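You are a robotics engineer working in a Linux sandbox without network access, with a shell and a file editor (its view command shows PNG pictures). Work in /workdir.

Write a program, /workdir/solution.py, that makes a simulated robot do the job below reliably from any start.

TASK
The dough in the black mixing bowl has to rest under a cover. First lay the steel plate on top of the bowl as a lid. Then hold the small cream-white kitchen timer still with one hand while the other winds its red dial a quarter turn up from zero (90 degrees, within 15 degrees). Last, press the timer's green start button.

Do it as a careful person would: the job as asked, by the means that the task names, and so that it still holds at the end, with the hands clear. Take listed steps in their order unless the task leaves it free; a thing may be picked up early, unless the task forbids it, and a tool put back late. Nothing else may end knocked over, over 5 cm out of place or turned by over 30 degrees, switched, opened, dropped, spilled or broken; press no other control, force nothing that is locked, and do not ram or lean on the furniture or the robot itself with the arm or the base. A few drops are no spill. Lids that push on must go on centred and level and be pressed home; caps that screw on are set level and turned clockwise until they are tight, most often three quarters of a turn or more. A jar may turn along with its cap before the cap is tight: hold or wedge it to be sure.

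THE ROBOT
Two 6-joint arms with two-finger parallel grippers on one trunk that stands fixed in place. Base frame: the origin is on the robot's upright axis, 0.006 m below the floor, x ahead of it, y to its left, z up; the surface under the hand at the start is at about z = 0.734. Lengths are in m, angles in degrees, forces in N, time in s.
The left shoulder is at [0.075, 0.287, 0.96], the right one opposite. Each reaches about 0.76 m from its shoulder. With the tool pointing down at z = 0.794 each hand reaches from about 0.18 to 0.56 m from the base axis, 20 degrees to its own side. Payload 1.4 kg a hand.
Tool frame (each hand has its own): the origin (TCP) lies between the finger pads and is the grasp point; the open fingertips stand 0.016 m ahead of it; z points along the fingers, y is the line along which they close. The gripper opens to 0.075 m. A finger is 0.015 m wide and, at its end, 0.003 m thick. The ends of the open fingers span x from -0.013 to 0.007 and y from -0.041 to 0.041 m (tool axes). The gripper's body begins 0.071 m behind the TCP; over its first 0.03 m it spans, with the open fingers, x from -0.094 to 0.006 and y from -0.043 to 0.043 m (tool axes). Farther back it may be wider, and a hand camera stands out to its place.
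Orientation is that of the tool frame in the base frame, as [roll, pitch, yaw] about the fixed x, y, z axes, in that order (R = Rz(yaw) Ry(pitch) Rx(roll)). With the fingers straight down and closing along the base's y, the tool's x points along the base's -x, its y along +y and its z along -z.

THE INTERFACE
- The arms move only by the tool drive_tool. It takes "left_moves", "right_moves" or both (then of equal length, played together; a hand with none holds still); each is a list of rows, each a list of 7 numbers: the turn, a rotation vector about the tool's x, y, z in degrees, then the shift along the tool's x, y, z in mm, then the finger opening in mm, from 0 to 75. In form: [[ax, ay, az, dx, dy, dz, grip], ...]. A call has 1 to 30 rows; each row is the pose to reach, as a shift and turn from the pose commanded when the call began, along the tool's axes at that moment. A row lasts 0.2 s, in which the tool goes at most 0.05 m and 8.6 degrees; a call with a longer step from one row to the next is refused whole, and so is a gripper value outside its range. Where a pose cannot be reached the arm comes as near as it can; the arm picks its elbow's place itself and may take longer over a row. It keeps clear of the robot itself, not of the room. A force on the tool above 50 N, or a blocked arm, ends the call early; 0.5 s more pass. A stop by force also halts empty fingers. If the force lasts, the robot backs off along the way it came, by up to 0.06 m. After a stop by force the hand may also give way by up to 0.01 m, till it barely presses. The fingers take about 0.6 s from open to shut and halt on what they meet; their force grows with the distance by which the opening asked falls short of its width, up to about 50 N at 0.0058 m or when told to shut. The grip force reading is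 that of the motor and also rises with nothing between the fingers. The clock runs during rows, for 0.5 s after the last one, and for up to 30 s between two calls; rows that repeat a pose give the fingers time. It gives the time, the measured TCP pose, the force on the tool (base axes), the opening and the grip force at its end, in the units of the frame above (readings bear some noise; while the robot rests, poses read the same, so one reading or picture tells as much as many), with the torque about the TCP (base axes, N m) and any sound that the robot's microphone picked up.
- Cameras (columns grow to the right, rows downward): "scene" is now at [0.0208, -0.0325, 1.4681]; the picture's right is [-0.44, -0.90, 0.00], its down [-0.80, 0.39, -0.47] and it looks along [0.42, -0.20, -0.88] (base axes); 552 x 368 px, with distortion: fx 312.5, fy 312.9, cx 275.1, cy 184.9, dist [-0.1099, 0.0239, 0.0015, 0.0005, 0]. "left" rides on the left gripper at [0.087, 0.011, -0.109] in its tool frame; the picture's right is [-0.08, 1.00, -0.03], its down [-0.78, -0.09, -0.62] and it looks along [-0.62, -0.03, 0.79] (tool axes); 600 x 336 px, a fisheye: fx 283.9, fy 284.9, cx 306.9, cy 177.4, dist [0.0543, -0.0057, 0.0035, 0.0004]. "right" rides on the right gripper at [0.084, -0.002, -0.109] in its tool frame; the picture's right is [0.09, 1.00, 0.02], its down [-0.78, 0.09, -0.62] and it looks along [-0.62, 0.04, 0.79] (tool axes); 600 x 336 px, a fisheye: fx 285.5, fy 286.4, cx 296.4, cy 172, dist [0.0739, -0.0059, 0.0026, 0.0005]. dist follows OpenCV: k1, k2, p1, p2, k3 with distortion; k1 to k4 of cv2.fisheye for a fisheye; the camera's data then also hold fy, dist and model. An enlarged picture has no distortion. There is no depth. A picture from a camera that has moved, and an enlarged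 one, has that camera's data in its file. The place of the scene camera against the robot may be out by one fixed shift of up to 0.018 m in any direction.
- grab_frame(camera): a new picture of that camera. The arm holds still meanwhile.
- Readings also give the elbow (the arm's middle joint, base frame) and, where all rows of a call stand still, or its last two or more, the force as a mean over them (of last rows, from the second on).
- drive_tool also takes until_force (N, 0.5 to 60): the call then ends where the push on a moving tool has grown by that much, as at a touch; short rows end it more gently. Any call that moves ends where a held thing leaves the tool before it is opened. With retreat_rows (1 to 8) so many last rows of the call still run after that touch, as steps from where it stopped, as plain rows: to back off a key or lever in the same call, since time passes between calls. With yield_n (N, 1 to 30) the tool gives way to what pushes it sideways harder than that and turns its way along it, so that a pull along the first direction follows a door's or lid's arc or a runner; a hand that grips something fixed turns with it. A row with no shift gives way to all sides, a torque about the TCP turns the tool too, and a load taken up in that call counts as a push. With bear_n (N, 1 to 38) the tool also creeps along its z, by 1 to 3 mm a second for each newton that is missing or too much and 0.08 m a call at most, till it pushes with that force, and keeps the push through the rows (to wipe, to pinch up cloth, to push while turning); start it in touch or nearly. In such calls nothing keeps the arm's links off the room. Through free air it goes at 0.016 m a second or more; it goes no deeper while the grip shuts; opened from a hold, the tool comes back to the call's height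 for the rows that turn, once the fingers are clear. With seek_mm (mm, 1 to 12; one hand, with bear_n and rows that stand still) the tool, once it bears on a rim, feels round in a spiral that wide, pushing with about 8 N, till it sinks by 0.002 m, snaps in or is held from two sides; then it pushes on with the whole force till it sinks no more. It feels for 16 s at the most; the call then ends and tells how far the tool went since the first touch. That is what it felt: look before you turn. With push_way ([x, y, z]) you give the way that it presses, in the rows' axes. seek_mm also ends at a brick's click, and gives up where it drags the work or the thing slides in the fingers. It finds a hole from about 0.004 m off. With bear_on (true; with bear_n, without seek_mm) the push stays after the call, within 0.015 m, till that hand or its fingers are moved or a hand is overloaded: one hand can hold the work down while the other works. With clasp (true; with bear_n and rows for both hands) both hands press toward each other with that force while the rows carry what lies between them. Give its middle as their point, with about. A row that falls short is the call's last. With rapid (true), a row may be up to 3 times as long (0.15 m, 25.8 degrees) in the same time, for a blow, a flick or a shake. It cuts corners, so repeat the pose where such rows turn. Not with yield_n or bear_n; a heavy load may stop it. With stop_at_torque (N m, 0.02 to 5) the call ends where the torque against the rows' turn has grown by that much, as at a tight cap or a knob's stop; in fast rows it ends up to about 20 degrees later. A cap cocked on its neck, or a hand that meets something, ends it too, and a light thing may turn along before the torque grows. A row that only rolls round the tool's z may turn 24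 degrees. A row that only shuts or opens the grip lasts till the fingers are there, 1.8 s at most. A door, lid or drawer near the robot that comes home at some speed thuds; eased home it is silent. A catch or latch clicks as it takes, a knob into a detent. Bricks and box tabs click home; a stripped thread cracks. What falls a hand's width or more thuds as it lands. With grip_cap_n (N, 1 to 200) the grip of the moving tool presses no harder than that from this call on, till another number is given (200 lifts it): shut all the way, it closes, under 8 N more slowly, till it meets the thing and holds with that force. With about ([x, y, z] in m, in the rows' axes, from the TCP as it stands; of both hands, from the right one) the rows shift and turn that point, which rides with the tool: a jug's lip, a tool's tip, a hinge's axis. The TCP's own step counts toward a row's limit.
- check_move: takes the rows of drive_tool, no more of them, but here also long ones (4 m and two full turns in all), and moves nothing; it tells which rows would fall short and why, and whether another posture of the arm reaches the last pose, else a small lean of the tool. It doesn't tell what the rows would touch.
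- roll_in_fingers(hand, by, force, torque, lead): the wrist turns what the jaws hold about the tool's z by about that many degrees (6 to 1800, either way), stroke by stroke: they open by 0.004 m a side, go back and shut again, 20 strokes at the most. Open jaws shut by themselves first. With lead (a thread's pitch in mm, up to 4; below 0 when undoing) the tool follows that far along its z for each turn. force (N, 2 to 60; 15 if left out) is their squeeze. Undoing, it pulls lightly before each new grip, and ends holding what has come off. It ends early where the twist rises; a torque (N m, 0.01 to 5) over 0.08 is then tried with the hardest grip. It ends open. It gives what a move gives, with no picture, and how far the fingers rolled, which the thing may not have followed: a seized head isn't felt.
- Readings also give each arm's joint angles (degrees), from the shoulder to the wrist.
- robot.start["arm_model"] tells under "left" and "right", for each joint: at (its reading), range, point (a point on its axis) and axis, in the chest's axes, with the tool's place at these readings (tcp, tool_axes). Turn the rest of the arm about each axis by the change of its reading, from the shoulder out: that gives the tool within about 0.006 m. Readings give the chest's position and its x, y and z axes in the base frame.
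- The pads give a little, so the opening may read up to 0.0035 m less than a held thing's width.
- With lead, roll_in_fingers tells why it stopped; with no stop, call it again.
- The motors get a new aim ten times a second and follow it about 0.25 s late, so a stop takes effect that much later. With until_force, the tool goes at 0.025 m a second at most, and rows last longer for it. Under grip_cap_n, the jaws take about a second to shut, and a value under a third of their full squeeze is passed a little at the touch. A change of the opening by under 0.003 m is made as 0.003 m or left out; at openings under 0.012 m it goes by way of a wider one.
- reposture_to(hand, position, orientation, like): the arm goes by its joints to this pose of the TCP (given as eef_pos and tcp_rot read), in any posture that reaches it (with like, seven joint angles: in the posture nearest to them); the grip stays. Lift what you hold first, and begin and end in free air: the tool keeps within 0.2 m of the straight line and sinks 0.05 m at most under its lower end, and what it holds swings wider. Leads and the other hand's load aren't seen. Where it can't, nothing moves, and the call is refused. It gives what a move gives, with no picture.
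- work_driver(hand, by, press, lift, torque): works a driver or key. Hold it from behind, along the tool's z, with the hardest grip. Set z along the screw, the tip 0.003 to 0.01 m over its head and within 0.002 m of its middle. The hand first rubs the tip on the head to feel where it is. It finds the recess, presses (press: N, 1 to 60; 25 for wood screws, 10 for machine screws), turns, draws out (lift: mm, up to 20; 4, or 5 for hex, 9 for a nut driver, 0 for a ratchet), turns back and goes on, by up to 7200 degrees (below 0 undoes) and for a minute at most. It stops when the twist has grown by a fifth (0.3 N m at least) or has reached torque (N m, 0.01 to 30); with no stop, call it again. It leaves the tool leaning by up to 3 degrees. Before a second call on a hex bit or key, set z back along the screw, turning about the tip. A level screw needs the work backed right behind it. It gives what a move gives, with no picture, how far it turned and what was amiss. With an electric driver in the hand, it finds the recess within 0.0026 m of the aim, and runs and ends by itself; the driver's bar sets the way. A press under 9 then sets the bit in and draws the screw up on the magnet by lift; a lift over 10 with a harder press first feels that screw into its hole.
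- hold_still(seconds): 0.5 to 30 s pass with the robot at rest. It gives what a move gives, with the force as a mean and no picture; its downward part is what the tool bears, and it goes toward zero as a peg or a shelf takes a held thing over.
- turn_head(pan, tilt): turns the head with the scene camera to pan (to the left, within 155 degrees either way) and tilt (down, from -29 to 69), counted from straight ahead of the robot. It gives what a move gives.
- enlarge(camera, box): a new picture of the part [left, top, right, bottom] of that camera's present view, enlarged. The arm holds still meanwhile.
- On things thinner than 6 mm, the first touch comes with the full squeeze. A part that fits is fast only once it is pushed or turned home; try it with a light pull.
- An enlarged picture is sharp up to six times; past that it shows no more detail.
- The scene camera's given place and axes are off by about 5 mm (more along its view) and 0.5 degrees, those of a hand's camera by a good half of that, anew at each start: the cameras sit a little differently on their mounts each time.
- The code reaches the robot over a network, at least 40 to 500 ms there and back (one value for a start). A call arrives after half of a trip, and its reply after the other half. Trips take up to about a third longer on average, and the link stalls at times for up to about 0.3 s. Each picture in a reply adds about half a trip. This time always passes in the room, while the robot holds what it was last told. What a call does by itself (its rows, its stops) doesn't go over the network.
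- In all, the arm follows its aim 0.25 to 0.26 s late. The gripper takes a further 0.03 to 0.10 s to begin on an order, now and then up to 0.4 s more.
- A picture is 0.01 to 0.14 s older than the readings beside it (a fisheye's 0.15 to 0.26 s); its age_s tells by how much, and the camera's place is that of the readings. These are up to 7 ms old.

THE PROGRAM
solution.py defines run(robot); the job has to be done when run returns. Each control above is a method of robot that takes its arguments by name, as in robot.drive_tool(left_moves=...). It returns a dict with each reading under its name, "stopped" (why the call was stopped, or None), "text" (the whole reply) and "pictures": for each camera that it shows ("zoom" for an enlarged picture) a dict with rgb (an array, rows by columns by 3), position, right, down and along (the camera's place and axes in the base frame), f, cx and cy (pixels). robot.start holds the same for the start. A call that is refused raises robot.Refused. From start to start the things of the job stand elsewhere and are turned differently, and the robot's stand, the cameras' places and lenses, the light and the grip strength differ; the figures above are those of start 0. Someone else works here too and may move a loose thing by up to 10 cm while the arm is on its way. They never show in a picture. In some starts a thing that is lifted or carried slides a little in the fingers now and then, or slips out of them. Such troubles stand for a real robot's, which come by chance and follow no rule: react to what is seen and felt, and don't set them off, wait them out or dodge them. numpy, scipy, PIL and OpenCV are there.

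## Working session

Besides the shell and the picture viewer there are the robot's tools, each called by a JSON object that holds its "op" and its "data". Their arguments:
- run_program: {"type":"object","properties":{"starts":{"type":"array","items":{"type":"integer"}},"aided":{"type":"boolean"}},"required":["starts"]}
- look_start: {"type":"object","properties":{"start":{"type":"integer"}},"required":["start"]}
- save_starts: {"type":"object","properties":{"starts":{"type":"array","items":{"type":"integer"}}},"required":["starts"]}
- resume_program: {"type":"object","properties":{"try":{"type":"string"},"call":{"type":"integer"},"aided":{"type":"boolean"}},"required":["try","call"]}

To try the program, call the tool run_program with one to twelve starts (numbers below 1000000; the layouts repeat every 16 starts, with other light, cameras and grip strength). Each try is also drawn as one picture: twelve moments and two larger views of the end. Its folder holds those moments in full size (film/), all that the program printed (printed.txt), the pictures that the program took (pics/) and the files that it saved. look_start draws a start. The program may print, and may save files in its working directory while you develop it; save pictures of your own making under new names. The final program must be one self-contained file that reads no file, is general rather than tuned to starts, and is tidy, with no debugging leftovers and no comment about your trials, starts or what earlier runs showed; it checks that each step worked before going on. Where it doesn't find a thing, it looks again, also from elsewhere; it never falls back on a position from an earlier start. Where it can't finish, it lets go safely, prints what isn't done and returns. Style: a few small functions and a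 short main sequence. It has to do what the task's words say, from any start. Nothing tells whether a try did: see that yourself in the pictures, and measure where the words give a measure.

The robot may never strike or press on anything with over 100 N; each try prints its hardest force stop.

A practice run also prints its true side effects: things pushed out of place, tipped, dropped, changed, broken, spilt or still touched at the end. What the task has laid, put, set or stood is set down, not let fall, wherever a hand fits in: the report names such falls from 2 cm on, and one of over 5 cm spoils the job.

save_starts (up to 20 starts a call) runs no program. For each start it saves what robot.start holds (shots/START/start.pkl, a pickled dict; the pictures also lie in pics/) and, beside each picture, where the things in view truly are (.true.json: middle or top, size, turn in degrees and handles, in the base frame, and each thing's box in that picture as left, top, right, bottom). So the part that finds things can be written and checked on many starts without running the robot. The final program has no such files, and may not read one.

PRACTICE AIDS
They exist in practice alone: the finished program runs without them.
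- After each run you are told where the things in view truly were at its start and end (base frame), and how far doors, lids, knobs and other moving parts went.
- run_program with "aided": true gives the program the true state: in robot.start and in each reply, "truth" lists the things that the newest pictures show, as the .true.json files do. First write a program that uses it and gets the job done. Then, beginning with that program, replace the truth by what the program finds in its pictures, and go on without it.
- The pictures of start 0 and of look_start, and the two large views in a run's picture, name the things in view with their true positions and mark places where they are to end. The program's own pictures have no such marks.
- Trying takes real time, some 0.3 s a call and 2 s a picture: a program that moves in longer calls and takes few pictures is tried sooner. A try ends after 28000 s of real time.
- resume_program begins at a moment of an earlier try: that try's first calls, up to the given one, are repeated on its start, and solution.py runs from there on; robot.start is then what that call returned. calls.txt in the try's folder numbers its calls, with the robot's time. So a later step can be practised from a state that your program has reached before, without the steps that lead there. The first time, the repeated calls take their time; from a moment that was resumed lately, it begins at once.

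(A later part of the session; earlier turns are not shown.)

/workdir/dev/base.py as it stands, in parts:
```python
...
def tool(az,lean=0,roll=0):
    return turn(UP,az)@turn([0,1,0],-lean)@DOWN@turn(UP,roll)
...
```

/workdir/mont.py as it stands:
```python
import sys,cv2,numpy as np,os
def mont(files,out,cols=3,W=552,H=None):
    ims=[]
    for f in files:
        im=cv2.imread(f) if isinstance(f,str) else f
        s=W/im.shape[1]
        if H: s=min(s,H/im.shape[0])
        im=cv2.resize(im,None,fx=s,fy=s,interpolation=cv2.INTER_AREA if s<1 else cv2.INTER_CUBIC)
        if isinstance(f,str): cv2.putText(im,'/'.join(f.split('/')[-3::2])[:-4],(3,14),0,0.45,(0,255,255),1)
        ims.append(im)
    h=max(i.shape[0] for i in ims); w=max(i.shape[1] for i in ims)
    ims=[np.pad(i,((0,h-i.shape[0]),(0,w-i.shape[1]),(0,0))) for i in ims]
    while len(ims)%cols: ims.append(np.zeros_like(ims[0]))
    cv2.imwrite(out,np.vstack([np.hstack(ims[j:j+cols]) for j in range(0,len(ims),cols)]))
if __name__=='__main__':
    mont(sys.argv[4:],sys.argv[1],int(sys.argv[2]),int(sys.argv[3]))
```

{"op": "run_program", "data": {"starts": [1,2,3,4,5,6,7,9,10,12,14,15], "aided": true}}

```text
start 1: the program ran to its end; ended at 21 s after 21 calls; force stops 0; side effects: none; picture: runs/007_start1/film.png
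truly, at the start (base frame, m): steel plate middle [0.358, -0.128, 0.741], turned -82.0 degrees; mixing bowl middle [0.69, -0.018, 0.779], turned -90.0 degrees; kitchen timer middle [0.522, 0.144, 0.74], turned -6.0 degrees; timer dial middle [0.505, 0.128, 0.758], turned to 0.0 degrees (shut 0.0, open 180.0); timer start button middle [0.545, 0.122, 0.752], slid to -0.0 (shut 0.0, open 0.002); bamboo mat strip middle [0.53, -0.342, 0.733], turned to -0.1 degrees (shut -10.0, open 270.0); bamboo mat strip middle [0.53, -0.342, 0.731], turned to -0.0 degrees (shut -100.0, open 100.0); onion dough middle [0.689, -0.01, 0.763]; bamboo mat strip middle [0.689, 0.067, 0.731], turned to 0.0 degrees (shut -100.0, open 100.0); bamboo mat strip middle [0.692, 0.068, 0.733], turned to -0.2 degrees (shut -10.0, open 270.0); small wooden spoon middle [0.629, -0.265, 0.739], turned 33.0 degrees; bamboo mat strip middle [0.561, -0.365, 0.733], turned to 0.2 degrees (shut -100.0, open 100.0); bamboo mat strip middle [0.71, 0.03, 0.731], turned to -0.0 degrees (shut -100.0, open 100.0); bamboo mat strip middle [0.713, 0.032, 0.733], turned to 0.2 degrees (shut -100.0, open 100.0)
truly, at the end (base frame, m): steel plate middle [0.358, -0.128, 0.741], turned -82.0 degrees; mixing bowl middle [0.69, -0.018, 0.779], turned -90.0 degrees; kitchen timer middle [0.522, 0.144, 0.74], turned -6.0 degrees; timer dial middle [0.505, 0.128, 0.758], turned to 0.0 degrees (shut 0.0, open 180.0); timer start button middle [0.545, 0.122, 0.752], slid to -0.0 (shut 0.0, open 0.002); bamboo mat strip middle [0.689, 0.067, 0.731], turned to 0.0 degrees (shut -100.0, open 100.0); bamboo mat strip middle [0.692, 0.068, 0.733], turned to -0.2 degrees (shut -10.0, open 270.0); onion dough middle [0.689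, -0.01, 0.763]; bamboo mat strip middle [0.71, 0.03, 0.731], turned to -0.0 degrees (shut -100.0, open 100.0); bamboo mat strip middle [0.713, 0.032, 0.733], turned to 0.2 degrees (shut -100.0, open 100.0); bamboo mat strip middle [0.732, -0.003, 0.733], turned to 0.0 degrees (shut -100.0, open 100.0); bamboo mat middle [0.732, -0.008, 0.731], turned -90.0 degrees; bamboo mat strip middle [0.752, -0.038, 0.733], turned to 0.0 degrees (shut -100.0, open 100.0); bamboo mat strip middle [0.753, -0.047, 0.731], turned to 0.0 degrees (shut -100.0, open 100.0); bamboo mat strip middle [0.772, -0.074, 0.733], turned to -0.0 degrees (shut -100.0, open 100.0); bamboo mat strip middle [0.774, -0.083, 0.731], turned to -0.0 degrees (shut -100.0, open 100.0)
truly, parts that move: timer dial turns from 0 (shut) to 180 (open) degrees: 0 at the start, 0 to 0 on the way, 0 at the end; timer start button slides from 0 (shut) to 2 (open) mm: -0 at the start, -0 to -0 on the way, -0 at the end; bamboo mat strip turns from -10 (shut) to 270 (open) degrees: -0.1 at the start, -0.1 to -0.1 on the way, -0.1 at the end; bamboo mat strip turns from -100 (shut) to 100 (open) degrees: -0 at the start, -0 to -0 on the way, -0 at the end; bamboo mat strip turns from -100 (shut) to 100 (open) degrees: 0 at the start, 0 to 0 on the way, 0 at the end; bamboo mat strip turns from -10 (shut) to 270 (open) degrees: -0.2 at the start, -0.2 to -0.2 on the way, -0.2 at the end; bamboo mat strip turns from -100 (shut) to 100 (open) degrees: 0.2 at the start, 0.2 to 0.2 on the way, 0.2 at the end; bamboo mat strip turns from -100 (shut) to 100 (open) degrees: -0 at the start, -0 to -0 on the way, -0 at the end

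start 2: the program ran to its end; ended at 20 s after 21 calls; force stops 0; side effects: none; picture: runs/007_start2/film.png
truly, at the start (base frame, m): steel plate middle [0.366, -0.223, 0.784], turned -97.0 degrees; mixing bowl middle [0.652, 0.068, 0.824], turned -85.0 degrees; kitchen timer middle [0.438, 0.047, 0.784], turned 65.0 degrees; timer dial middle [0.447, 0.027, 0.805], turned to 0.0 degrees (shut 0.0, open 180.0); timer start button middle [0.464, 0.061, 0.799], slid to -0.0 (shut 0.0, open 0.002); bamboo mat strip middle [0.579, -0.262, 0.776], turned to -0.1 degrees (shut -10.0, open 270.0); bamboo mat strip middle [0.579, -0.262, 0.774], turned to 0.0 degrees (shut -100.0, open 100.0); bamboo mat strip middle [0.619, -0.257, 0.776], turned to 0.1 degrees (shut -100.0, open 100.0); onion dough middle [0.65, 0.076, 0.807]; bamboo mat strip middle [0.644, 0.157, 0.774], turned to 0.0 degrees (shut -100.0, open 100.0); bamboo mat strip middle [0.647, 0.158, 0.776], turned to -0.1 degrees (shut -10.0, open 270.0); bamboo mat strip middle [0.669, 0.12, 0.774], turned to -0.0 degrees (shut -100.0, open 100.0); bamboo mat strip middle [0.671, 0.122, 0.776], turned to 0.1 degrees (shut -100.0, open 100.0); bamboo mat strip middle [0.662, -0.252, 0.776], turned to 0.0 degrees (shut -100.0, open 100.0)
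truly, at the end (base frame, m): steel plate middle [0.426, -0.182, 0.784], turned -97.0 degrees; mixing bowl middle [0.652, 0.068, 0.824], turned -85.0 degrees; kitchen timer middle [0.438, 0.047, 0.784], turned 65.0 degrees; timer dial middle [0.447, 0.027, 0.805], turned to 0.0 degrees (shut 0.0, open 180.0); timer start button middle [0.464, 0.061, 0.799], slid to -0.0 (shut 0.0, open 0.002); onion dough middle [0.65, 0.076, 0.807]; bamboo mat strip middle [0.644, 0.157, 0.774], turned to 0.0 degrees (shut -100.0, open 100.0); bamboo mat strip middle [0.647, 0.158, 0.776], turned to -0.1 degrees (shut -10.0, open 270.0); bamboo mat strip middle [0.669, 0.12, 0.774], turned to -0.0 degrees (shut -100.0, open 100.0); bamboo mat strip middle [0.671, 0.122, 0.776], turned to 0.1 degrees (shut -100.0, open 100.0); bamboo mat strip middle [0.718, 0.052, 0.776], turned to 0.0 degrees (shut -100.0, open 100.0); bamboo mat strip middle [0.721, 0.043, 0.774], turned to 0.0 degrees (shut -100.0, open 100.0); bamboo mat strip middle [0.743, 0.015, 0.776], turned to -0.0 degrees (shut -100.0, open 100.0); bamboo mat strip middle [0.745, 0.006, 0.774], turned to -0.0 degrees (shut -100.0, open 100.0); bamboo mat strip middle [0.579, -0.262, 0.776], turned to -0.1 degrees (shut -10.0, open 270.0); bamboo mat strip middle [0.579, -0.262, 0.774], turned to 0.0 degrees (shut -100.0, open 100.0)
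truly, parts that move: timer dial turns from 0 (shut) to 180 (open) degrees: 0 at the start, 0 to 0 on the way, 0 at the end; timer start button slides from 0 (shut) to 2 (open) mm: -0 at the start, -0 to -0 on the way, -0 at the end; bamboo mat strip turns from -10 (shut) to 270 (open) degrees: -0.1 at the start, -0.1 to -0.1 on the way, -0.1 at the end; bamboo mat strip turns from -100 (shut) to 100 (open) degrees: 0 at the start, 0 to 0 on the way, 0 at the end; bamboo mat strip turns from -100 (shut) to 100 (open) degrees: 0.1 at the start, 0.1 to 0.1 on the way, 0.1 at the end; bamboo mat strip turns from -100 (shut) to 100 (open) degrees: 0 at the start, 0 to 0 on the way, 0 at the end; bamboo mat strip turns from -10 (shut) to 270 (open) degrees: -0.1 at the start, -0.1 to -0.1 on the way, -0.1 at the end; bamboo mat strip turns from -100 (shut) to 100 (open) degrees: -0 at the start, -0 to -0 on the way, -0 at the end

start 3: the program ran to its end; ended at 30 s after 21 calls; force stops 0; side effects: none; picture: runs/007_start3/film.png
truly, at the start (base frame, m): steel plate middle [0.4, -0.149, 0.827], turned 71.0 degrees; mixing bowl middle [0.746, 0.045, 0.869], turned -91.0 degrees; kitchen timer middle [0.41, 0.148, 0.826], turned 66.0 degrees; timer dial middle [0.42, 0.126, 0.845], turned to 0.0 degrees (shut 0.0, open 180.0); timer start button middle [0.438, 0.164, 0.839], slid to -0.0 (shut 0.0, open 0.002); bamboo mat strip middle [0.585, -0.293, 0.818], turned to -0.1 degrees (shut -10.0, open 270.0); bamboo mat strip middle [0.585, -0.293, 0.816], turned to 0.0 degrees (shut -100.0, open 100.0); bamboo mat strip middle [0.629, -0.293, 0.818], turned to 0.1 degrees (shut -100.0, open 100.0); bamboo mat strip middle [0.629, -0.293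, 0.816], turned to -0.0 degrees (shut -100.0, open 100.0); bamboo mat strip middle [0.674, -0.293, 0.818], turned to 0.0 degrees (shut -100.0, open 100.0); bamboo mat middle [0.675, -0.293, 0.816], turned -90.0 degrees; small wooden spoon middle [0.709, -0.287, 0.826], turned 32.0 degrees; bamboo mat strip middle [0.72, -0.292, 0.818], turned to -0.0 degrees (shut -100.0, open 100.0); bamboo mat strip middle [0.72, -0.292, 0.816], turned to 0.0 degrees (shut -100.0, open 100.0); bamboo mat strip middle [0.764, -0.292, 0.818], turned to 0.0 degrees (shut -100.0, open 100.0); bamboo mat strip middle [0.764, -0.292, 0.816], turned to -0.0 degrees (shut -100.0, open 100.0)
truly, at the end (base frame, m): steel plate middle [0.4, -0.149, 0.827], turned 71.0 degrees; mixing bowl middle [0.746, 0.045, 0.869], turned -91.0 degrees; kitchen timer middle [0.41, 0.148, 0.826], turned 66.0 degrees; timer dial middle [0.42, 0.126, 0.845], turned to 0.0 degrees (shut 0.0, open 180.0); timer start button middle [0.438, 0.164, 0.839], slid to -0.0 (shut 0.0, open 0.002); onion dough middle [0.745, 0.053, 0.851]; bamboo mat strip middle [0.748, 0.138, 0.816], turned to -0.0 degrees (shut -100.0, open 100.0); bamboo mat strip middle [0.75, 0.139, 0.818], turned to -0.2 degrees (shut -10.0, open 270.0); bamboo mat strip middle [0.769, 0.097, 0.816], turned to -0.0 degrees (shut -100.0, open 100.0); bamboo mat strip middle [0.772, 0.099, 0.818], turned to 0.2 degrees (shut -100.0, open 100.0); bamboo mat strip middle [0.793, 0.06, 0.818], turned to 0.0 degrees (shut -100.0, open 100.0); bamboo mat middle [0.792, 0.054, 0.816], turned -91.0 degrees; bamboo mat strip middle [0.813, 0.021, 0.818], turned to 0.0 degrees (shut -100.0, open 100.0); bamboo mat strip middle [0.815, 0.011, 0.816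], turned to 0.0 degrees (shut -100.0, open 100.0); bamboo mat strip middle [0.835, -0.02, 0.818], turned to -0.0 degrees (shut -100.0, open 100.0)
truly, parts that move: timer dial turns from 0 (shut) to 180 (open) degrees: 0 at the start, 0 to 0 on the way, 0 at the end; timer start button slides from 0 (shut) to 2 (open) mm: -0 at the start, -0 to -0 on the way, -0 at the end; bamboo mat strip turns from -10 (shut) to 270 (open) degrees: -0.1 at the start, -0.1 to -0.1 on the way, -0.1 at the end; bamboo mat strip turns from -100 (shut) to 100 (open) degrees: 0 at the start, 0 to 0 on the way, 0 at the end; bamboo mat strip turns from -100 (shut) to 100 (open) degrees: 0.1 at the start, 0.1 to 0.1 on the way, 0.1 at the end; bamboo mat strip turns from -100 (shut) to 100 (open) degrees: -0 at the start, -0 to -0 on the way, -0 at the end; bamboo mat strip turns from -100 (shut) to 100 (open) degrees: 0 at the start, 0 to 0 on the way, 0 at the end; bamboo mat strip turns from -100 (shut) to 100 (open) degrees: -0 at the start, -0 to -0 on the way, -0 at the end

start 4: the program ran to its end; ended at 22 s after 20 calls; force stops 0; side effects: none; picture: runs/007_start4/film.png
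truly, at the start (base frame, m): steel plate middle [0.467, -0.085, 0.719], turned -65.0 degrees; mixing bowl middle [0.69, 0.111, 0.755], turned -84.0 degrees; kitchen timer middle [0.473, 0.16, 0.718], turned 9.0 degrees; timer dial middle [0.461, 0.141, 0.736], turned to 0.0 degrees (shut 0.0, open 180.0); timer start button middle [0.499, 0.145, 0.731], slid to -0.0 (shut 0.0, open 0.002); round rolling board middle [0.712, -0.522, 0.719], turned -92.0 degrees; bamboo mat strip middle [0.587, -0.206, 0.712], turned to -0.1 degrees (shut -10.0, open 270.0); bamboo mat strip middle [0.587, -0.206, 0.71], turned to 0.0 degrees (shut -100.0, open 100.0); bamboo mat strip middle [0.626, -0.209, 0.712], turned to 0.2 degrees (shut -100.0, open 100.0)
truly, at the end (base frame, m): steel plate middle [0.467, -0.085, 0.719], turned -65.0 degrees; mixing bowl middle [0.69, 0.111, 0.755], turned -84.0 degrees; kitchen timer middle [0.48, 0.108, 0.718], turned 6.0 degrees; timer dial middle [0.467, 0.089, 0.736], turned to 0.0 degrees (shut 0.0, open 180.0); timer start button middle [0.506, 0.092, 0.731], slid to -0.0 (shut 0.0, open 0.002); onion dough middle [0.687, 0.118, 0.74]; bamboo mat strip middle [0.681, 0.192, 0.71], turned to 0.0 degrees (shut -100.0, open 100.0); bamboo mat strip middle [0.683, 0.193, 0.712], turned to -0.2 degrees (shut -10.0, open 270.0); bamboo mat strip middle [0.704, 0.159, 0.71], turned to -0.0 degrees (shut -100.0, open 100.0); bamboo mat strip middle [0.706, 0.16, 0.712], turned to 0.1 degrees (shut -100.0, open 100.0); bamboo mat strip middle [0.728, 0.129, 0.712], turned to 0.0 degrees (shut -100.0, open 100.0); bamboo mat middle [0.728, 0.124, 0.71], turned -84.0 degrees; bamboo mat strip middle [0.75, 0.098, 0.712], turned to 0.0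 degrees (shut -100.0, open 100.0); bamboo mat strip middle [0.752, 0.089, 0.71], turned to 0.0 degrees (shut -100.0, open 100.0); bamboo mat strip middle [0.773, 0.065, 0.712], turned to -0.0 degrees (shut -100.0, open 100.0); bamboo mat strip middle [0.775, 0.057, 0.71], turned to -0.0 degrees (shut -100.0, open 100.0)
truly, parts that move: timer dial turns from 0 (shut) to 180 (open) degrees: 0 at the start, 0 to 0 on the way, 0 at the end; timer start button slides from 0 (shut) to 2 (open) mm: -0 at the start, -0 to -0 on the way, -0 at the end; bamboo mat strip turns from -10 (shut) to 270 (open) degrees: -0.1 at the start, -0.1 to -0.1 on the way, -0.1 at the end; bamboo mat strip turns from -100 (shut) to 100 (open) degrees: 0 at the start, 0 to 0 on the way, 0 at the end; bamboo mat strip turns from -100 (shut) to 100 (open) degrees: 0.2 at the start, 0.2 to 0.2 on the way, 0.2 at the end; bamboo mat strip turns from -100 (shut) to 100 (open) degrees: -0 at the start, -0 to -0 on the way, -0 at the end; bamboo mat strip turns from -100 (shut) to 100 (open) degrees: 0 at the start, 0 to 0 on the way, 0 at the end; bamboo mat strip turns from -10 (shut) to 270 (open) degrees: -0.2 at the start, -0.2 to -0.2 on the way, -0.2 at the end

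start 5: the program ran to its end; ended at 24 s after 21 calls; force stops 0; side effects: none; picture: runs/007_start5/film.png
truly, at the start (base frame, m): steel plate middle [0.395, -0.244, 0.743], turned 100.0 degrees; mixing bowl middle [0.676, -0.08, 0.781], turned -94.0 degrees; kitchen timer middle [0.358, 0.037, 0.742], turned -164.0 degrees; timer dial middle [0.368, 0.058, 0.761], turned to 0.0 degrees (shut 0.0, open 180.0); timer start button middle [0.329, 0.048, 0.756], slid to -0.0 (shut 0.0, open 0.002); bamboo mat strip middle [0.51, -0.39, 0.735], turned to -0.1 degrees (shut -10.0, open 270.0); bamboo mat strip middle [0.51, -0.39, 0.733], turned to 0.0 degrees (shut -100.0, open 100.0); bamboo mat strip middle [0.55, -0.401, 0.735], turned to 0.1 degrees (shut -100.0, open 100.0); small wooden spoon middle [0.588, -0.354, 0.742], turned -58.0 degrees; bamboo mat strip middle [0.591, -0.412, 0.735], turned to 0.0 degrees (shut -100.0, open 100.0); onion dough middle [0.675, -0.072, 0.765]; bamboo mat strip middle [0.633, -0.424, 0.735], turned to 0.0 degrees (shut -100.0, open 100.0); bamboo mat strip middle [0.681, 0.005, 0.733], turned to 0.0 degrees (shut -100.0, open 100.0); bamboo mat strip middle [0.684, 0.006, 0.735], turned to -0.2 degrees (shut -10.0, open 270.0); bamboo mat strip middle [0.672, -0.435, 0.735], turned to -0.0 degrees (shut -100.0, open 100.0); bamboo mat middle [0.719, -0.073, 0.733], turned -94.0 degrees
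truly, at the end (base frame, m): steel plate middle [0.395, -0.244, 0.743], turned 100.0 degrees; mixing bowl middle [0.676, -0.08, 0.781], turned -94.0 degrees; kitchen timer middle [0.358, 0.037, 0.742], turned -164.0 degrees; timer dial middle [0.368, 0.058, 0.761], turned to 0.0 degrees (shut 0.0, open 180.0); timer start button middle [0.329, 0.048, 0.756], slid to -0.0 (shut 0.0, open 0.002); bamboo mat strip middle [0.681, 0.005, 0.733], turned to 0.0 degrees (shut -100.0, open 100.0); bamboo mat strip middle [0.684, 0.006, 0.735], turned to -0.2 degrees (shut -10.0, open 270.0); onion dough middle [0.675, -0.072, 0.765]; bamboo mat strip middle [0.699, -0.033, 0.733], turned to -0.0 degrees (shut -100.0, open 100.0); bamboo mat strip middle [0.702, -0.032, 0.735], turned to 0.1 degrees (shut -100.0, open 100.0); bamboo mat strip middle [0.719, -0.068, 0.735], turned to 0.0 degrees (shut -100.0, open 100.0); bamboo mat middle [0.719, -0.073, 0.733], turned -94.0 degrees; bamboo mat strip middle [0.737, -0.104, 0.735], turned to 0.0 degrees (shut -100.0, open 100.0); bamboo mat strip middle [0.738, -0.113, 0.733], turned to 0.0 degrees (shut -100.0, open 100.0); bamboo mat strip middle [0.755, -0.142, 0.735], turned to -0.0 degrees (shut -100.0, open 100.0); bamboo mat strip middle [0.756, -0.151, 0.733], turned to -0.0 degrees (shut -100.0, open 100.0)
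truly, parts that move: timer dial turns from 0 (shut) to 180 (open) degrees: 0 at the start, 0 to 0 on the way, 0 at the end; timer start button slides from 0 (shut) to 2 (open) mm: -0 at the start, -0 to -0 on the way, -0 at the end; bamboo mat strip turns from -10 (shut) to 270 (open) degrees: -0.1 at the start, -0.1 to -0.1 on the way, -0.1 at the end; bamboo mat strip turns from -100 (shut) to 100 (open) degrees: 0 at the start, 0 to 0 on the way, 0 at the end; bamboo mat strip turns from -100 (shut) to 100 (open) degrees: 0.1 at the start, 0.1 to 0.1 on the way, 0.1 at the end; bamboo mat strip turns from -100 (shut) to 100 (open) degrees: 0 at the start, 0 to 0 on the way, 0 at the end; bamboo mat strip turns from -100 (shut) to 100 (open) degrees: 0 at the start, 0 to 0 on the way, 0 at the end; bamboo mat strip turns from -100 (shut) to 100 (open) degrees: 0 at the start, 0 to 0 on the way, 0 at the end

start 6: the program ran to its end; ended at 16 s after 19 calls; force stops 0; side effects: none; picture: runs/007_start6/film.png
truly, at the start (base frame, m): steel plate middle [0.456, -0.049, 0.801], turned 105.0 degrees; mixing bowl middle [0.688, 0.102, 0.841], turned -85.0 degrees; kitchen timer middle [0.494, 0.169, 0.799], turned -80.0 degrees; timer dial middle [0.473, 0.182, 0.819], turned to 0.0 degrees (shut 0.0, open 180.0); timer start button middle [0.479, 0.14, 0.813], slid to -0.0 (shut 0.0, open 0.002); bamboo mat strip middle [0.627, -0.28, 0.792], turned to -0.1 degrees (shut -10.0, open 270.0); bamboo mat strip middle [0.627, -0.28, 0.79], turned to 0.0 degrees (shut -100.0, open 100.0); bamboo mat strip middle [0.678, 0.192, 0.79], turned to 0.0 degrees (shut -100.0, open 100.0); bamboo mat strip middle [0.681, 0.194, 0.792], turned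 to -0.2 degrees (shut -10.0, open 270.0); onion dough middle [0.685, 0.11, 0.824]
truly, at the end (base frame, m): steel plate middle [0.456, -0.049, 0.801], turned 105.0 degrees; mixing bowl middle [0.688, 0.102, 0.841], turned -85.0 degrees; kitchen timer middle [0.494, 0.169, 0.799], turned -80.0 degrees; timer dial middle [0.473, 0.182, 0.819], turned to 0.0 degrees (shut 0.0, open 180.0); timer start button middle [0.479, 0.14, 0.813], slid to -0.0 (shut 0.0, open 0.002); bamboo mat strip middle [0.678, 0.192, 0.79], turned to 0.0 degrees (shut -100.0, open 100.0); bamboo mat strip middle [0.681, 0.194, 0.792], turned to -0.2 degrees (shut -10.0, open 270.0); onion dough middle [0.685, 0.11, 0.824]; bamboo mat strip middle [0.704, 0.155, 0.79], turned to -0.0 degrees (shut -100.0, open 100.0); bamboo mat strip middle [0.707, 0.157, 0.792], turned to 0.1 degrees (shut -100.0, open 100.0); bamboo mat strip middle [0.731, 0.121, 0.792], turned to 0.0 degrees (shut -100.0, open 100.0); bamboo mat middle [0.731, 0.116, 0.79], turned -85.0 degrees; bamboo mat strip middle [0.755, 0.086, 0.792], turned to 0.0 degrees (shut -100.0, open 100.0); bamboo mat strip middle [0.781, 0.049, 0.792], turned to -0.0 degrees (shut -100.0, open 100.0); bamboo mat strip middle [0.784, 0.039, 0.79], turned to -0.0 degrees (shut -100.0, open 100.0)
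truly, parts that move: timer dial turns from 0 (shut) to 180 (open) degrees: 0 at the start, 0 to 0 on the way, 0 at the end; timer start button slides from 0 (shut) to 2 (open) mm: -0 at the start, -0 to -0 on the way, -0 at the end; bamboo mat strip turns from -10 (shut) to 270 (open) degrees: -0.1 at the start, -0.1 to -0.1 on the way, -0.1 at the end; bamboo mat strip turns from -100 (shut) to 100 (open) degrees: 0 at the start, 0 to 0 on the way, 0 at the end; bamboo mat strip turns from -100 (shut) to 100 (open) degrees: 0 at the start, 0 to 0 on the way, 0 at the end; bamboo mat strip turns from -10 (shut) to 270 (open) degrees: -0.2 at the start, -0.2 to -0.2 on the way, -0.2 at the end; bamboo mat strip turns from -100 (shut) to 100 (open) degrees: -0 at the start, -0 to -0 on the way, -0 at the end; bamboo mat strip turns from -100 (shut) to 100 (open) degrees: 0.1 at the start, 0.1 to 0.1 on the way, 0.1 at the end

start 7: the program ran to its end; ended at 19 s after 21 calls; force stops 0; side effects: none; picture: runs/007_start7/film.png
truly, at the start (base frame, m): steel plate middle [0.383, -0.102, 0.726], turned -107.0 degrees; mixing bowl middle [0.694, -0.011, 0.763], turned -92.0 degrees; kitchen timer middle [0.447, 0.17, 0.726], turned 89.0 degrees; timer dial middle [0.462, 0.157, 0.744], turned to 0.0 degrees (shut 0.0, open 180.0); timer start button middle [0.463, 0.191, 0.739], slid to -0.0 (shut 0.0, open 0.002); bamboo mat strip middle [0.516, -0.347, 0.719], turned to -0.1 degrees (shut -10.0, open 270.0); bamboo mat strip middle [0.516, -0.347, 0.716], turned to 0.0 degrees (shut -100.0, open 100.0); bamboo mat strip middle [0.554, -0.348, 0.719], turned to 0.1 degrees (shut -100.0, open 100.0); small wooden spoon middle [0.624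, -0.254, 0.725], turned -52.0 degrees; bamboo mat strip middle [0.594, -0.349, 0.719], turned to -0.0 degrees (shut -100.0, open 100.0); onion dough middle [0.692, -0.004, 0.747]; bamboo mat strip middle [0.695, 0.07, 0.716], turned to 0.0 degrees (shut -100.0, open 100.0); bamboo mat strip middle [0.698, 0.071, 0.719], turned to -0.2 degrees (shut -10.0, open 270.0)
truly, at the end (base frame, m): steel plate middle [0.383, -0.102, 0.726], turned -107.0 degrees; mixing bowl middle [0.694, -0.011, 0.763], turned -92.0 degrees; kitchen timer middle [0.447, 0.17, 0.726], turned 89.0 degrees; timer dial middle [0.462, 0.157, 0.744], turned to 0.0 degrees (shut 0.0, open 180.0); timer start button middle [0.463, 0.191, 0.739], slid to -0.0 (shut 0.0, open 0.002); bamboo mat strip middle [0.695, 0.07, 0.716], turned to 0.0 degrees (shut -100.0, open 100.0); bamboo mat strip middle [0.698, 0.071, 0.719], turned to -0.2 degrees (shut -10.0, open 270.0); onion dough middle [0.692, -0.004, 0.747]; bamboo mat strip middle [0.716, 0.035, 0.719], turned to 0.2 degrees (shut -100.0, open 100.0); bamboo mat strip middle [0.734, 0.001, 0.719], turned to 0.0 degrees (shut -100.0, open 100.0); bamboo mat strip middle [0.752, -0.033, 0.719], turned to -0.0 degrees (shut -100.0, open 100.0); bamboo mat strip middle [0.771, -0.068, 0.719], turned to -0.0 degrees (shut -100.0, open 100.0); bamboo mat strip middle [0.772, -0.077, 0.716], turned to -0.0 degrees (shut -100.0, open 100.0); cotton cloth middle [0.791, 0.436, 0.716], its own corners [[0.594, 0.624, 0.719], [0.59, 0.285, 0.716], [0.962, 0.267, 0.716], [0.966, 0.605, 0.716]], 100% lying open
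truly, parts that move: timer dial turns from 0 (shut) to 180 (open) degrees: 0 at the start, 0 to 0 on the way, 0 at the end; timer start button slides from 0 (shut) to 2 (open) mm: -0 at the start, -0 to -0 on the way, -0 at the end; bamboo mat strip turns from -10 (shut) to 270 (open) degrees: -0.1 at the start, -0.1 to -0.1 on the way, -0.1 at the end; bamboo mat strip turns from -100 (shut) to 100 (open) degrees: 0 at the start, 0 to 0 on the way, 0 at the end; bamboo mat strip turns from -100 (shut) to 100 (open) degrees: 0.1 at the start, 0.1 to 0.1 on the way, 0.1 at the end; bamboo mat strip turns from -100 (shut) to 100 (open) degrees: -0 at the start, -0 to -0 on the way, -0 at the end; bamboo mat strip turns from -100 (shut) to 100 (open) degrees: 0 at the start, 0 to 0 on the way, 0 at the end; bamboo mat strip turns from -10 (shut) to 270 (open) degrees: -0.2 at the start, -0.2 to -0.2 on the way, -0.2 at the end

start 9: the program ran to its end; ended at 25 s after 20 calls; force stops 0; side effects: none; picture: runs/007_start9/film.png
truly, at the start (base frame, m): steel plate middle [0.494, 0.4, 0.797], turned -85.0 degrees; mixing bowl middle [0.559, 0.72, 0.837], turned -44.0 degrees; kitchen timer middle [0.296, 0.536, 0.796], turned -43.0 degrees; timer dial middle [0.272, 0.533, 0.816], turned to 0.0 degrees (shut 0.0, open 180.0); timer start button middle [0.301, 0.505, 0.81], slid to -0.0 (shut 0.0, open 0.002)
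truly, at the end (base frame, m): steel plate middle [0.444, 0.428, 0.797], turned -85.0 degrees; mixing bowl middle [0.559, 0.72, 0.837], turned -44.0 degrees; kitchen timer middle [0.296, 0.536, 0.796], turned -43.0 degrees; timer dial middle [0.272, 0.533, 0.816], turned to 0.0 degrees (shut 0.0, open 180.0); timer start button middle [0.301, 0.505, 0.81], slid to -0.0 (shut 0.0, open 0.002); onion dough middle [0.552, 0.724, 0.82]; bamboo mat strip middle [0.493, 0.782, 0.786], turned to 0.0 degrees (shut -100.0, open 100.0); bamboo mat strip middle [0.494, 0.785, 0.789], turned to -0.2 degrees (shut -10.0, open 270.0); bamboo mat strip middle [0.537, 0.774, 0.789], turned to 0.2 degrees (shut -100.0, open 100.0); bamboo mat strip middle [0.579, 0.763, 0.789], turned to 0.0 degrees (shut -100.0, open 100.0); bamboo mat strip middle [0.62, 0.752, 0.789], turned to 0.0 degrees (shut -100.0, open 100.0); bamboo mat strip middle [0.663, 0.741, 0.789], turned to -0.0 degrees (shut -100.0, open 100.0)
truly, parts that move: timer dial turns from 0 (shut) to 180 (open) degrees: 0 at the start, 0 to 0 on the way, 0 at the end; timer start button slides from 0 (shut) to 2 (open) mm: -0 at the start, -0 to -0 on the way, -0 at the end; bamboo mat strip turns from -10 (shut) to 270 (open) degrees: -0.1 at the start, -0.1 to -0.1 on the way, -0.1 at the end; bamboo mat strip turns from -100 (shut) to 100 (open) degrees: -0 at the start, -0 to -0 on the way, -0 at the end; bamboo mat strip turns from -100 (shut) to 100 (open) degrees: 0.2 at the start, 0.2 to 0.2 on the way, 0.2 at the end; bamboo mat strip turns from -100 (shut) to 100 (open) degrees: -0 at the start, -0 to -0 on the way, -0 at the end; bamboo mat strip turns from -100 (shut) to 100 (open) degrees: 0 at the start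, 0 to 0 on the way, 0 at the end; bamboo mat strip turns from -10 (shut) to 270 (open) degrees: -0.2 at the start, -0.2 to -0.2 on the way, -0.2 at the end

start 10: the program ran to its end; ended at 26 s after 20 calls; force stops 0; side effects: none; picture: runs/007_start10/film.png
truly, at the start (base frame, m): steel plate middle [0.515, 0.282, 0.797], turned -37.0 degrees; mixing bowl middle [0.677, 0.593, 0.837], turned -50.0 degrees; kitchen timer middle [0.304, 0.548, 0.797], turned 110.0 degrees; timer dial middle [0.325, 0.54, 0.818], turned to 0.0 degrees (shut 0.0, open 180.0); timer start button middle [0.313, 0.577, 0.812], slid to -0.0 (shut 0.0, open 0.002)
truly, at the end (base frame, m): steel plate middle [0.515, 0.282, 0.797], turned -37.0 degrees; mixing bowl middle [0.677, 0.593, 0.837], turned -50.0 degrees; kitchen timer middle [0.304, 0.548, 0.797], turned 110.0 degrees; timer dial middle [0.325, 0.54, 0.818], turned to 0.0 degrees (shut 0.0, open 180.0); timer start button middle [0.313, 0.577, 0.812], slid to -0.0 (shut 0.0, open 0.002); bamboo mat strip middle [0.619, 0.661, 0.786], turned to -0.0 degrees (shut -100.0, open 100.0); bamboo mat strip middle [0.62, 0.664, 0.789], turned to -0.2 degrees (shut -10.0, open 270.0); onion dough middle [0.67, 0.598, 0.82]; bamboo mat strip middle [0.661, 0.645, 0.786], turned to -0.0 degrees (shut -100.0, open 100.0); bamboo mat strip middle [0.662, 0.648, 0.789], turned to 0.2 degrees (shut -100.0, open 100.0); bamboo mat strip middle [0.701, 0.633, 0.789], turned to 0.0 degrees (shut -100.0, open 100.0); bamboo mat strip middle [0.74, 0.617, 0.789], turned to 0.0 degrees (shut -100.0, open 100.0)
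truly, parts that move: timer dial turns from 0 (shut) to 180 (open) degrees: 0 at the start, 0 to 0 on the way, 0 at the end; timer start button slides from 0 (shut) to 2 (open) mm: -0 at the start, -0 to -0 on the way, -0 at the end; bamboo mat strip turns from -10 (shut) to 270 (open) degrees: -0.1 at the start, -0.1 to -0.1 on the way, -0.1 at the end; bamboo mat strip turns from -100 (shut) to 100 (open) degrees: -0 at the start, -0 to -0 on the way, -0 at the end; bamboo mat strip turns from -100 (shut) to 100 (open) degrees: -0 at the start, -0 to -0 on the way, -0 at the end; bamboo mat strip turns from -10 (shut) to 270 (open) degrees: -0.2 at the start, -0.2 to -0.2 on the way, -0.2 at the end; bamboo mat strip turns from -100 (shut) to 100 (open) degrees: -0 at the start, -0 to -0 on the way, -0 at the end; bamboo mat strip turns from -100 (shut) to 100 (open) degrees: 0.2 at the start, 0.2 to 0.2 on the way, 0.2 at the end

start 12: the program ran to its end; ended at 18 s after 21 calls; force stops 0; side effects: none; picture: runs/007_start12/film.png
truly, at the start (base frame, m): steel plate middle [0.435, -0.256, 0.76], turned -158.0 degrees; mixing bowl middle [0.703, -0.048, 0.798], turned -96.0 degrees; kitchen timer middle [0.432, -0.058, 0.76], turned 131.0 degrees; timer dial middle [0.453, -0.058, 0.78], turned to 0.0 degrees (shut 0.0, open 180.0); timer start button middle [0.43, -0.029, 0.774], slid to -0.0 (shut 0.0, open 0.002); bamboo mat strip middle [0.553, -0.348, 0.752], turned to -0.1 degrees (shut -10.0, open 270.0); bamboo mat strip middle [0.553, -0.348, 0.75], turned to 0.0 degrees (shut -100.0, open 100.0); bamboo mat strip middle [0.591, -0.36, 0.752], turned to 0.1 degrees (shut -100.0, open 100.0); bamboo mat strip middle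 [0.632, -0.373, 0.752], turned to 0.0 degrees (shut -100.0, open 100.0); small wooden spoon middle [0.681, -0.254, 0.759], turned -16.0 degrees
truly, at the end (base frame, m): steel plate middle [0.435, -0.256, 0.76], turned -158.0 degrees; mixing bowl middle [0.703, -0.048, 0.798], turned -96.0 degrees; kitchen timer middle [0.432, -0.058, 0.76], turned 131.0 degrees; timer dial middle [0.453, -0.058, 0.78], turned to 0.0 degrees (shut 0.0, open 180.0); timer start button middle [0.43, -0.029, 0.774], slid to -0.0 (shut 0.0, open 0.002); onion dough middle [0.702, -0.04, 0.781]; bamboo mat strip middle [0.711, 0.036, 0.749], turned to -0.0 degrees (shut -100.0, open 100.0); bamboo mat strip middle [0.714, 0.038, 0.752], turned to -0.2 degrees (shut -10.0, open 270.0); bamboo mat strip middle [0.728, -0.002, 0.749], turned to -0.0 degrees (shut -100.0, open 100.0); bamboo mat strip middle [0.731, -0.001, 0.752], turned to 0.2 degrees (shut -100.0, open 100.0); bamboo mat middle [0.746, -0.043, 0.749], turned -96.0 degrees; bamboo mat strip middle [0.747, -0.038, 0.752], turned to 0.0 degrees (shut -100.0, open 100.0); bamboo mat strip middle [0.553, -0.348, 0.752], turned to -0.1 degrees (shut -10.0, open 270.0); bamboo mat strip middle [0.553, -0.348, 0.75], turned to 0.0 degrees (shut -100.0, open 100.0); bamboo mat strip middle [0.762, -0.074, 0.752], turned to 0.0 degrees (shut -100.0, open 100.0); bamboo mat strip middle [0.763, -0.083, 0.749], turned to 0.0 degrees (shut -100.0, open 100.0)
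truly, parts that move: timer dial turns from 0 (shut) to 180 (open) degrees: 0 at the start, 0 to 0 on the way, 0 at the end; timer start button slides from 0 (shut) to 2 (open) mm: -0 at the start, -0 to -0 on the way, -0 at the end; bamboo mat strip turns from -10 (shut) to 270 (open) degrees: -0.1 at the start, -0.1 to -0.1 on the way, -0.1 at the end; bamboo mat strip turns from -100 (shut) to 100 (open) degrees: 0 at the start, 0 to 0 on the way, 0 at the end; bamboo mat strip turns from -100 (shut) to 100 (open) degrees: 0.1 at the start, 0.1 to 0.1 on the way, 0.1 at the end; bamboo mat strip turns from -100 (shut) to 100 (open) degrees: 0 at the start, 0 to 0 on the way, 0 at the end; bamboo mat strip turns from -100 (shut) to 100 (open) degrees: 0 at the start, 0 to 0 on the way, 0 at the end; bamboo mat strip turns from -100 (shut) to 100 (open) degrees: -0 at the start, -0 to -0 on the way, -0 at the end

start 14: the program ran to its end; ended at 24 s after 19 calls; force stops 0; side effects: none; picture: runs/007_start14/film.png
truly, at the start (base frame, m): steel plate middle [0.428, -0.187, 0.818], turned 106.0 degrees; mixing bowl middle [0.789, 0.064, 0.859], turned -94.0 degrees; kitchen timer middle [0.488, 0.122, 0.817], turned 48.0 degrees; timer dial middle [0.491, 0.098, 0.836], turned to 0.0 degrees (shut 0.0, open 180.0); timer start button middle [0.52, 0.128, 0.831], slid to -0.0 (shut 0.0, open 0.002); bamboo mat strip middle [0.584, -0.291, 0.81], turned to -0.1 degrees (shut -10.0, open 270.0); bamboo mat strip middle [0.584, -0.291, 0.807], turned to -0.0 degrees (shut -100.0, open 100.0); bamboo mat strip middle [0.626, -0.285, 0.81], turned to 0.2 degrees (shut -100.0, open 100.0)
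truly, at the end (base frame, m): steel plate middle [0.428, -0.187, 0.818], turned 106.0 degrees; mixing bowl middle [0.789, 0.064, 0.859], turned -94.0 degrees; kitchen timer middle [0.488, 0.122, 0.817], turned 48.0 degrees; timer dial middle [0.491, 0.098, 0.836], turned to 0.0 degrees (shut 0.0, open 180.0); timer start button middle [0.52, 0.128, 0.831], slid to -0.0 (shut 0.0, open 0.002); onion dough middle [0.787, 0.072, 0.842]; bamboo mat strip middle [0.794, 0.155, 0.807], turned to -0.0 degrees (shut -100.0, open 100.0); bamboo mat strip middle [0.797, 0.156, 0.81], turned to -0.2 degrees (shut -10.0, open 270.0); bamboo mat strip middle [0.813, 0.114, 0.807], turned to -0.0 degrees (shut -100.0, open 100.0); bamboo mat strip middle [0.816, 0.115, 0.81], turned to 0.2 degrees (shut -100.0, open 100.0); bamboo mat middle [0.834, 0.071, 0.807], turned -94.0 degrees; bamboo mat strip middle [0.835, 0.076, 0.81], turned to 0.0 degrees (shut -100.0, open 100.0); bamboo mat strip middle [0.853, 0.038, 0.81], turned to 0.0 degrees (shut -100.0, open 100.0); bamboo mat strip middle [0.854, 0.028, 0.807], turned to 0.0 degrees (shut -100.0, open 100.0); bamboo mat strip middle [0.584, -0.291, 0.81], turned to -0.1 degrees (shut -10.0, open 270.0); bamboo mat strip middle [0.584, -0.291, 0.807], turned to -0.0 degrees (shut -100.0, open 100.0)
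truly, parts that move: timer dial turns from 0 (shut) to 180 (open) degrees: 0 at the start, 0 to 0 on the way, 0 at the end; timer start button slides from 0 (shut) to 2 (open) mm: -0 at the start, -0 to -0 on the way, -0 at the end; bamboo mat strip turns from -10 (shut) to 270 (open) degrees: -0.1 at the start, -0.1 to -0.1 on the way, -0.1 at the end; bamboo mat strip turns from -100 (shut) to 100 (open) degrees: -0 at the start, -0 to -0 on the way, -0 at the end; bamboo mat strip turns from -100 (shut) to 100 (open) degrees: 0.2 at the start, 0.2 to 0.2 on the way, 0.2 at the end; bamboo mat strip turns from -100 (shut) to 100 (open) degrees: -0 at the start, -0 to -0 on the way, -0 at the end; bamboo mat strip turns from -100 (shut) to 100 (open) degrees: -0 at the start, -0 to -0 on the way, -0 at the end; bamboo mat strip turns from -100 (shut) to 100 (open) degrees: -0 at the start, -0 to -0 on the way, -0 at the end

start 15: the program ran to its end; ended at 20 s after 20 calls; force stops 0; side effects: none; picture: runs/007_start15/film.png
truly, at the start (base frame, m): steel plate middle [0.397, -0.173, 0.714], turned 175.0 degrees; mixing bowl middle [0.691, -0.07, 0.75], turned -95.0 degrees; kitchen timer middle [0.426, 0.021, 0.713], turned -128.0 degrees; timer dial middle [0.422, 0.041, 0.731], turned to 0.0 degrees (shut 0.0, open 180.0); timer start button middle [0.4, 0.014, 0.726], slid to -0.0 (shut 0.0, open 0.002); small wooden spoon middle [0.606, -0.267, 0.711], turned -32.0 degrees
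truly, at the end (base frame, m): steel plate middle [0.397, -0.173, 0.714], turned 175.0 degrees; mixing bowl middle [0.691, -0.07, 0.75], turned -95.0 degrees; kitchen timer middle [0.426, 0.021, 0.713], turned -128.0 degrees; timer dial middle [0.422, 0.041, 0.731], turned to 0.0 degrees (shut 0.0, open 180.0); timer start button middle [0.4, 0.014, 0.726], slid to -0.0 (shut 0.0, open 0.002); bamboo mat strip middle [0.697, 0.009, 0.704], turned to 0.0 degrees (shut -100.0, open 100.0); bamboo mat strip middle [0.7, 0.01, 0.707], turned to -0.2 degrees (shut -10.0, open 270.0); onion dough middle [0.69, -0.063, 0.734]; bamboo mat strip middle [0.714, -0.027, 0.704], turned to -0.0 degrees (shut -100.0, open 100.0); bamboo mat strip middle [0.716, -0.026, 0.707], turned to 0.2 degrees (shut -100.0, open 100.0); bamboo mat strip middle [0.732, -0.06, 0.707], turned to 0.0 degrees (shut -100.0, open 100.0); bamboo mat middle [0.731, -0.065, 0.704], turned -95.0 degrees; bamboo mat strip middle [0.748, -0.095, 0.707], turned to 0.0 degrees (shut -100.0, open 100.0); bamboo mat strip middle [0.749, -0.103, 0.704], turned to 0.0 degrees (shut -100.0, open 100.0); small wooden spoon middle [0.606, -0.267, 0.711], turned -32.0 degrees; bamboo mat strip middle [0.764, -0.131, 0.707], turned to -0.0 degrees (shut -100.0, open 100.0)
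truly, parts that move: timer dial turns from 0 (shut) to 180 (open) degrees: 0 at the start, 0 to 0 on the way, 0 at the end; timer start button slides from 0 (shut) to 2 (open) mm: -0 at the start, -0 to -0 on the way, -0 at the end; bamboo mat strip turns from -10 (shut) to 270 (open) degrees: -0.1 at the start, -0.1 to -0.1 on the way, -0.1 at the end; bamboo mat strip turns from -100 (shut) to 100 (open) degrees: -0 at the start, -0 to -0 on the way, -0 at the end; bamboo mat strip turns from -100 (shut) to 100 (open) degrees: 0.2 at the start, 0.2 to 0.2 on the way, 0.2 at the end; bamboo mat strip turns from -100 (shut) to 100 (open) degrees: -0 at the start, -0 to -0 on the way, -0 at the end; bamboo mat strip turns from -100 (shut) to 100 (open) degrees: 0 at the start, 0 to 0 on the way, 0 at the end; bamboo mat strip turns from -10 (shut) to 270 (open) degrees: -0.2 at the start, -0.2 to -0.2 on the way, -0.2 at the end
```

```bash
cd /workdir
python3 -c "
from mont import *
import glob
fs=[]
for s in (1,3,6,9,12,15):
    f=sorted(glob.glob(f'runs/007_start{s}/pics/*.png'))[3:]
    fs+=[f[5],f[6],f[8],f[9]]
mont(fs,'pics/a.png',4,420,236)"
```

```text
(no output)
```

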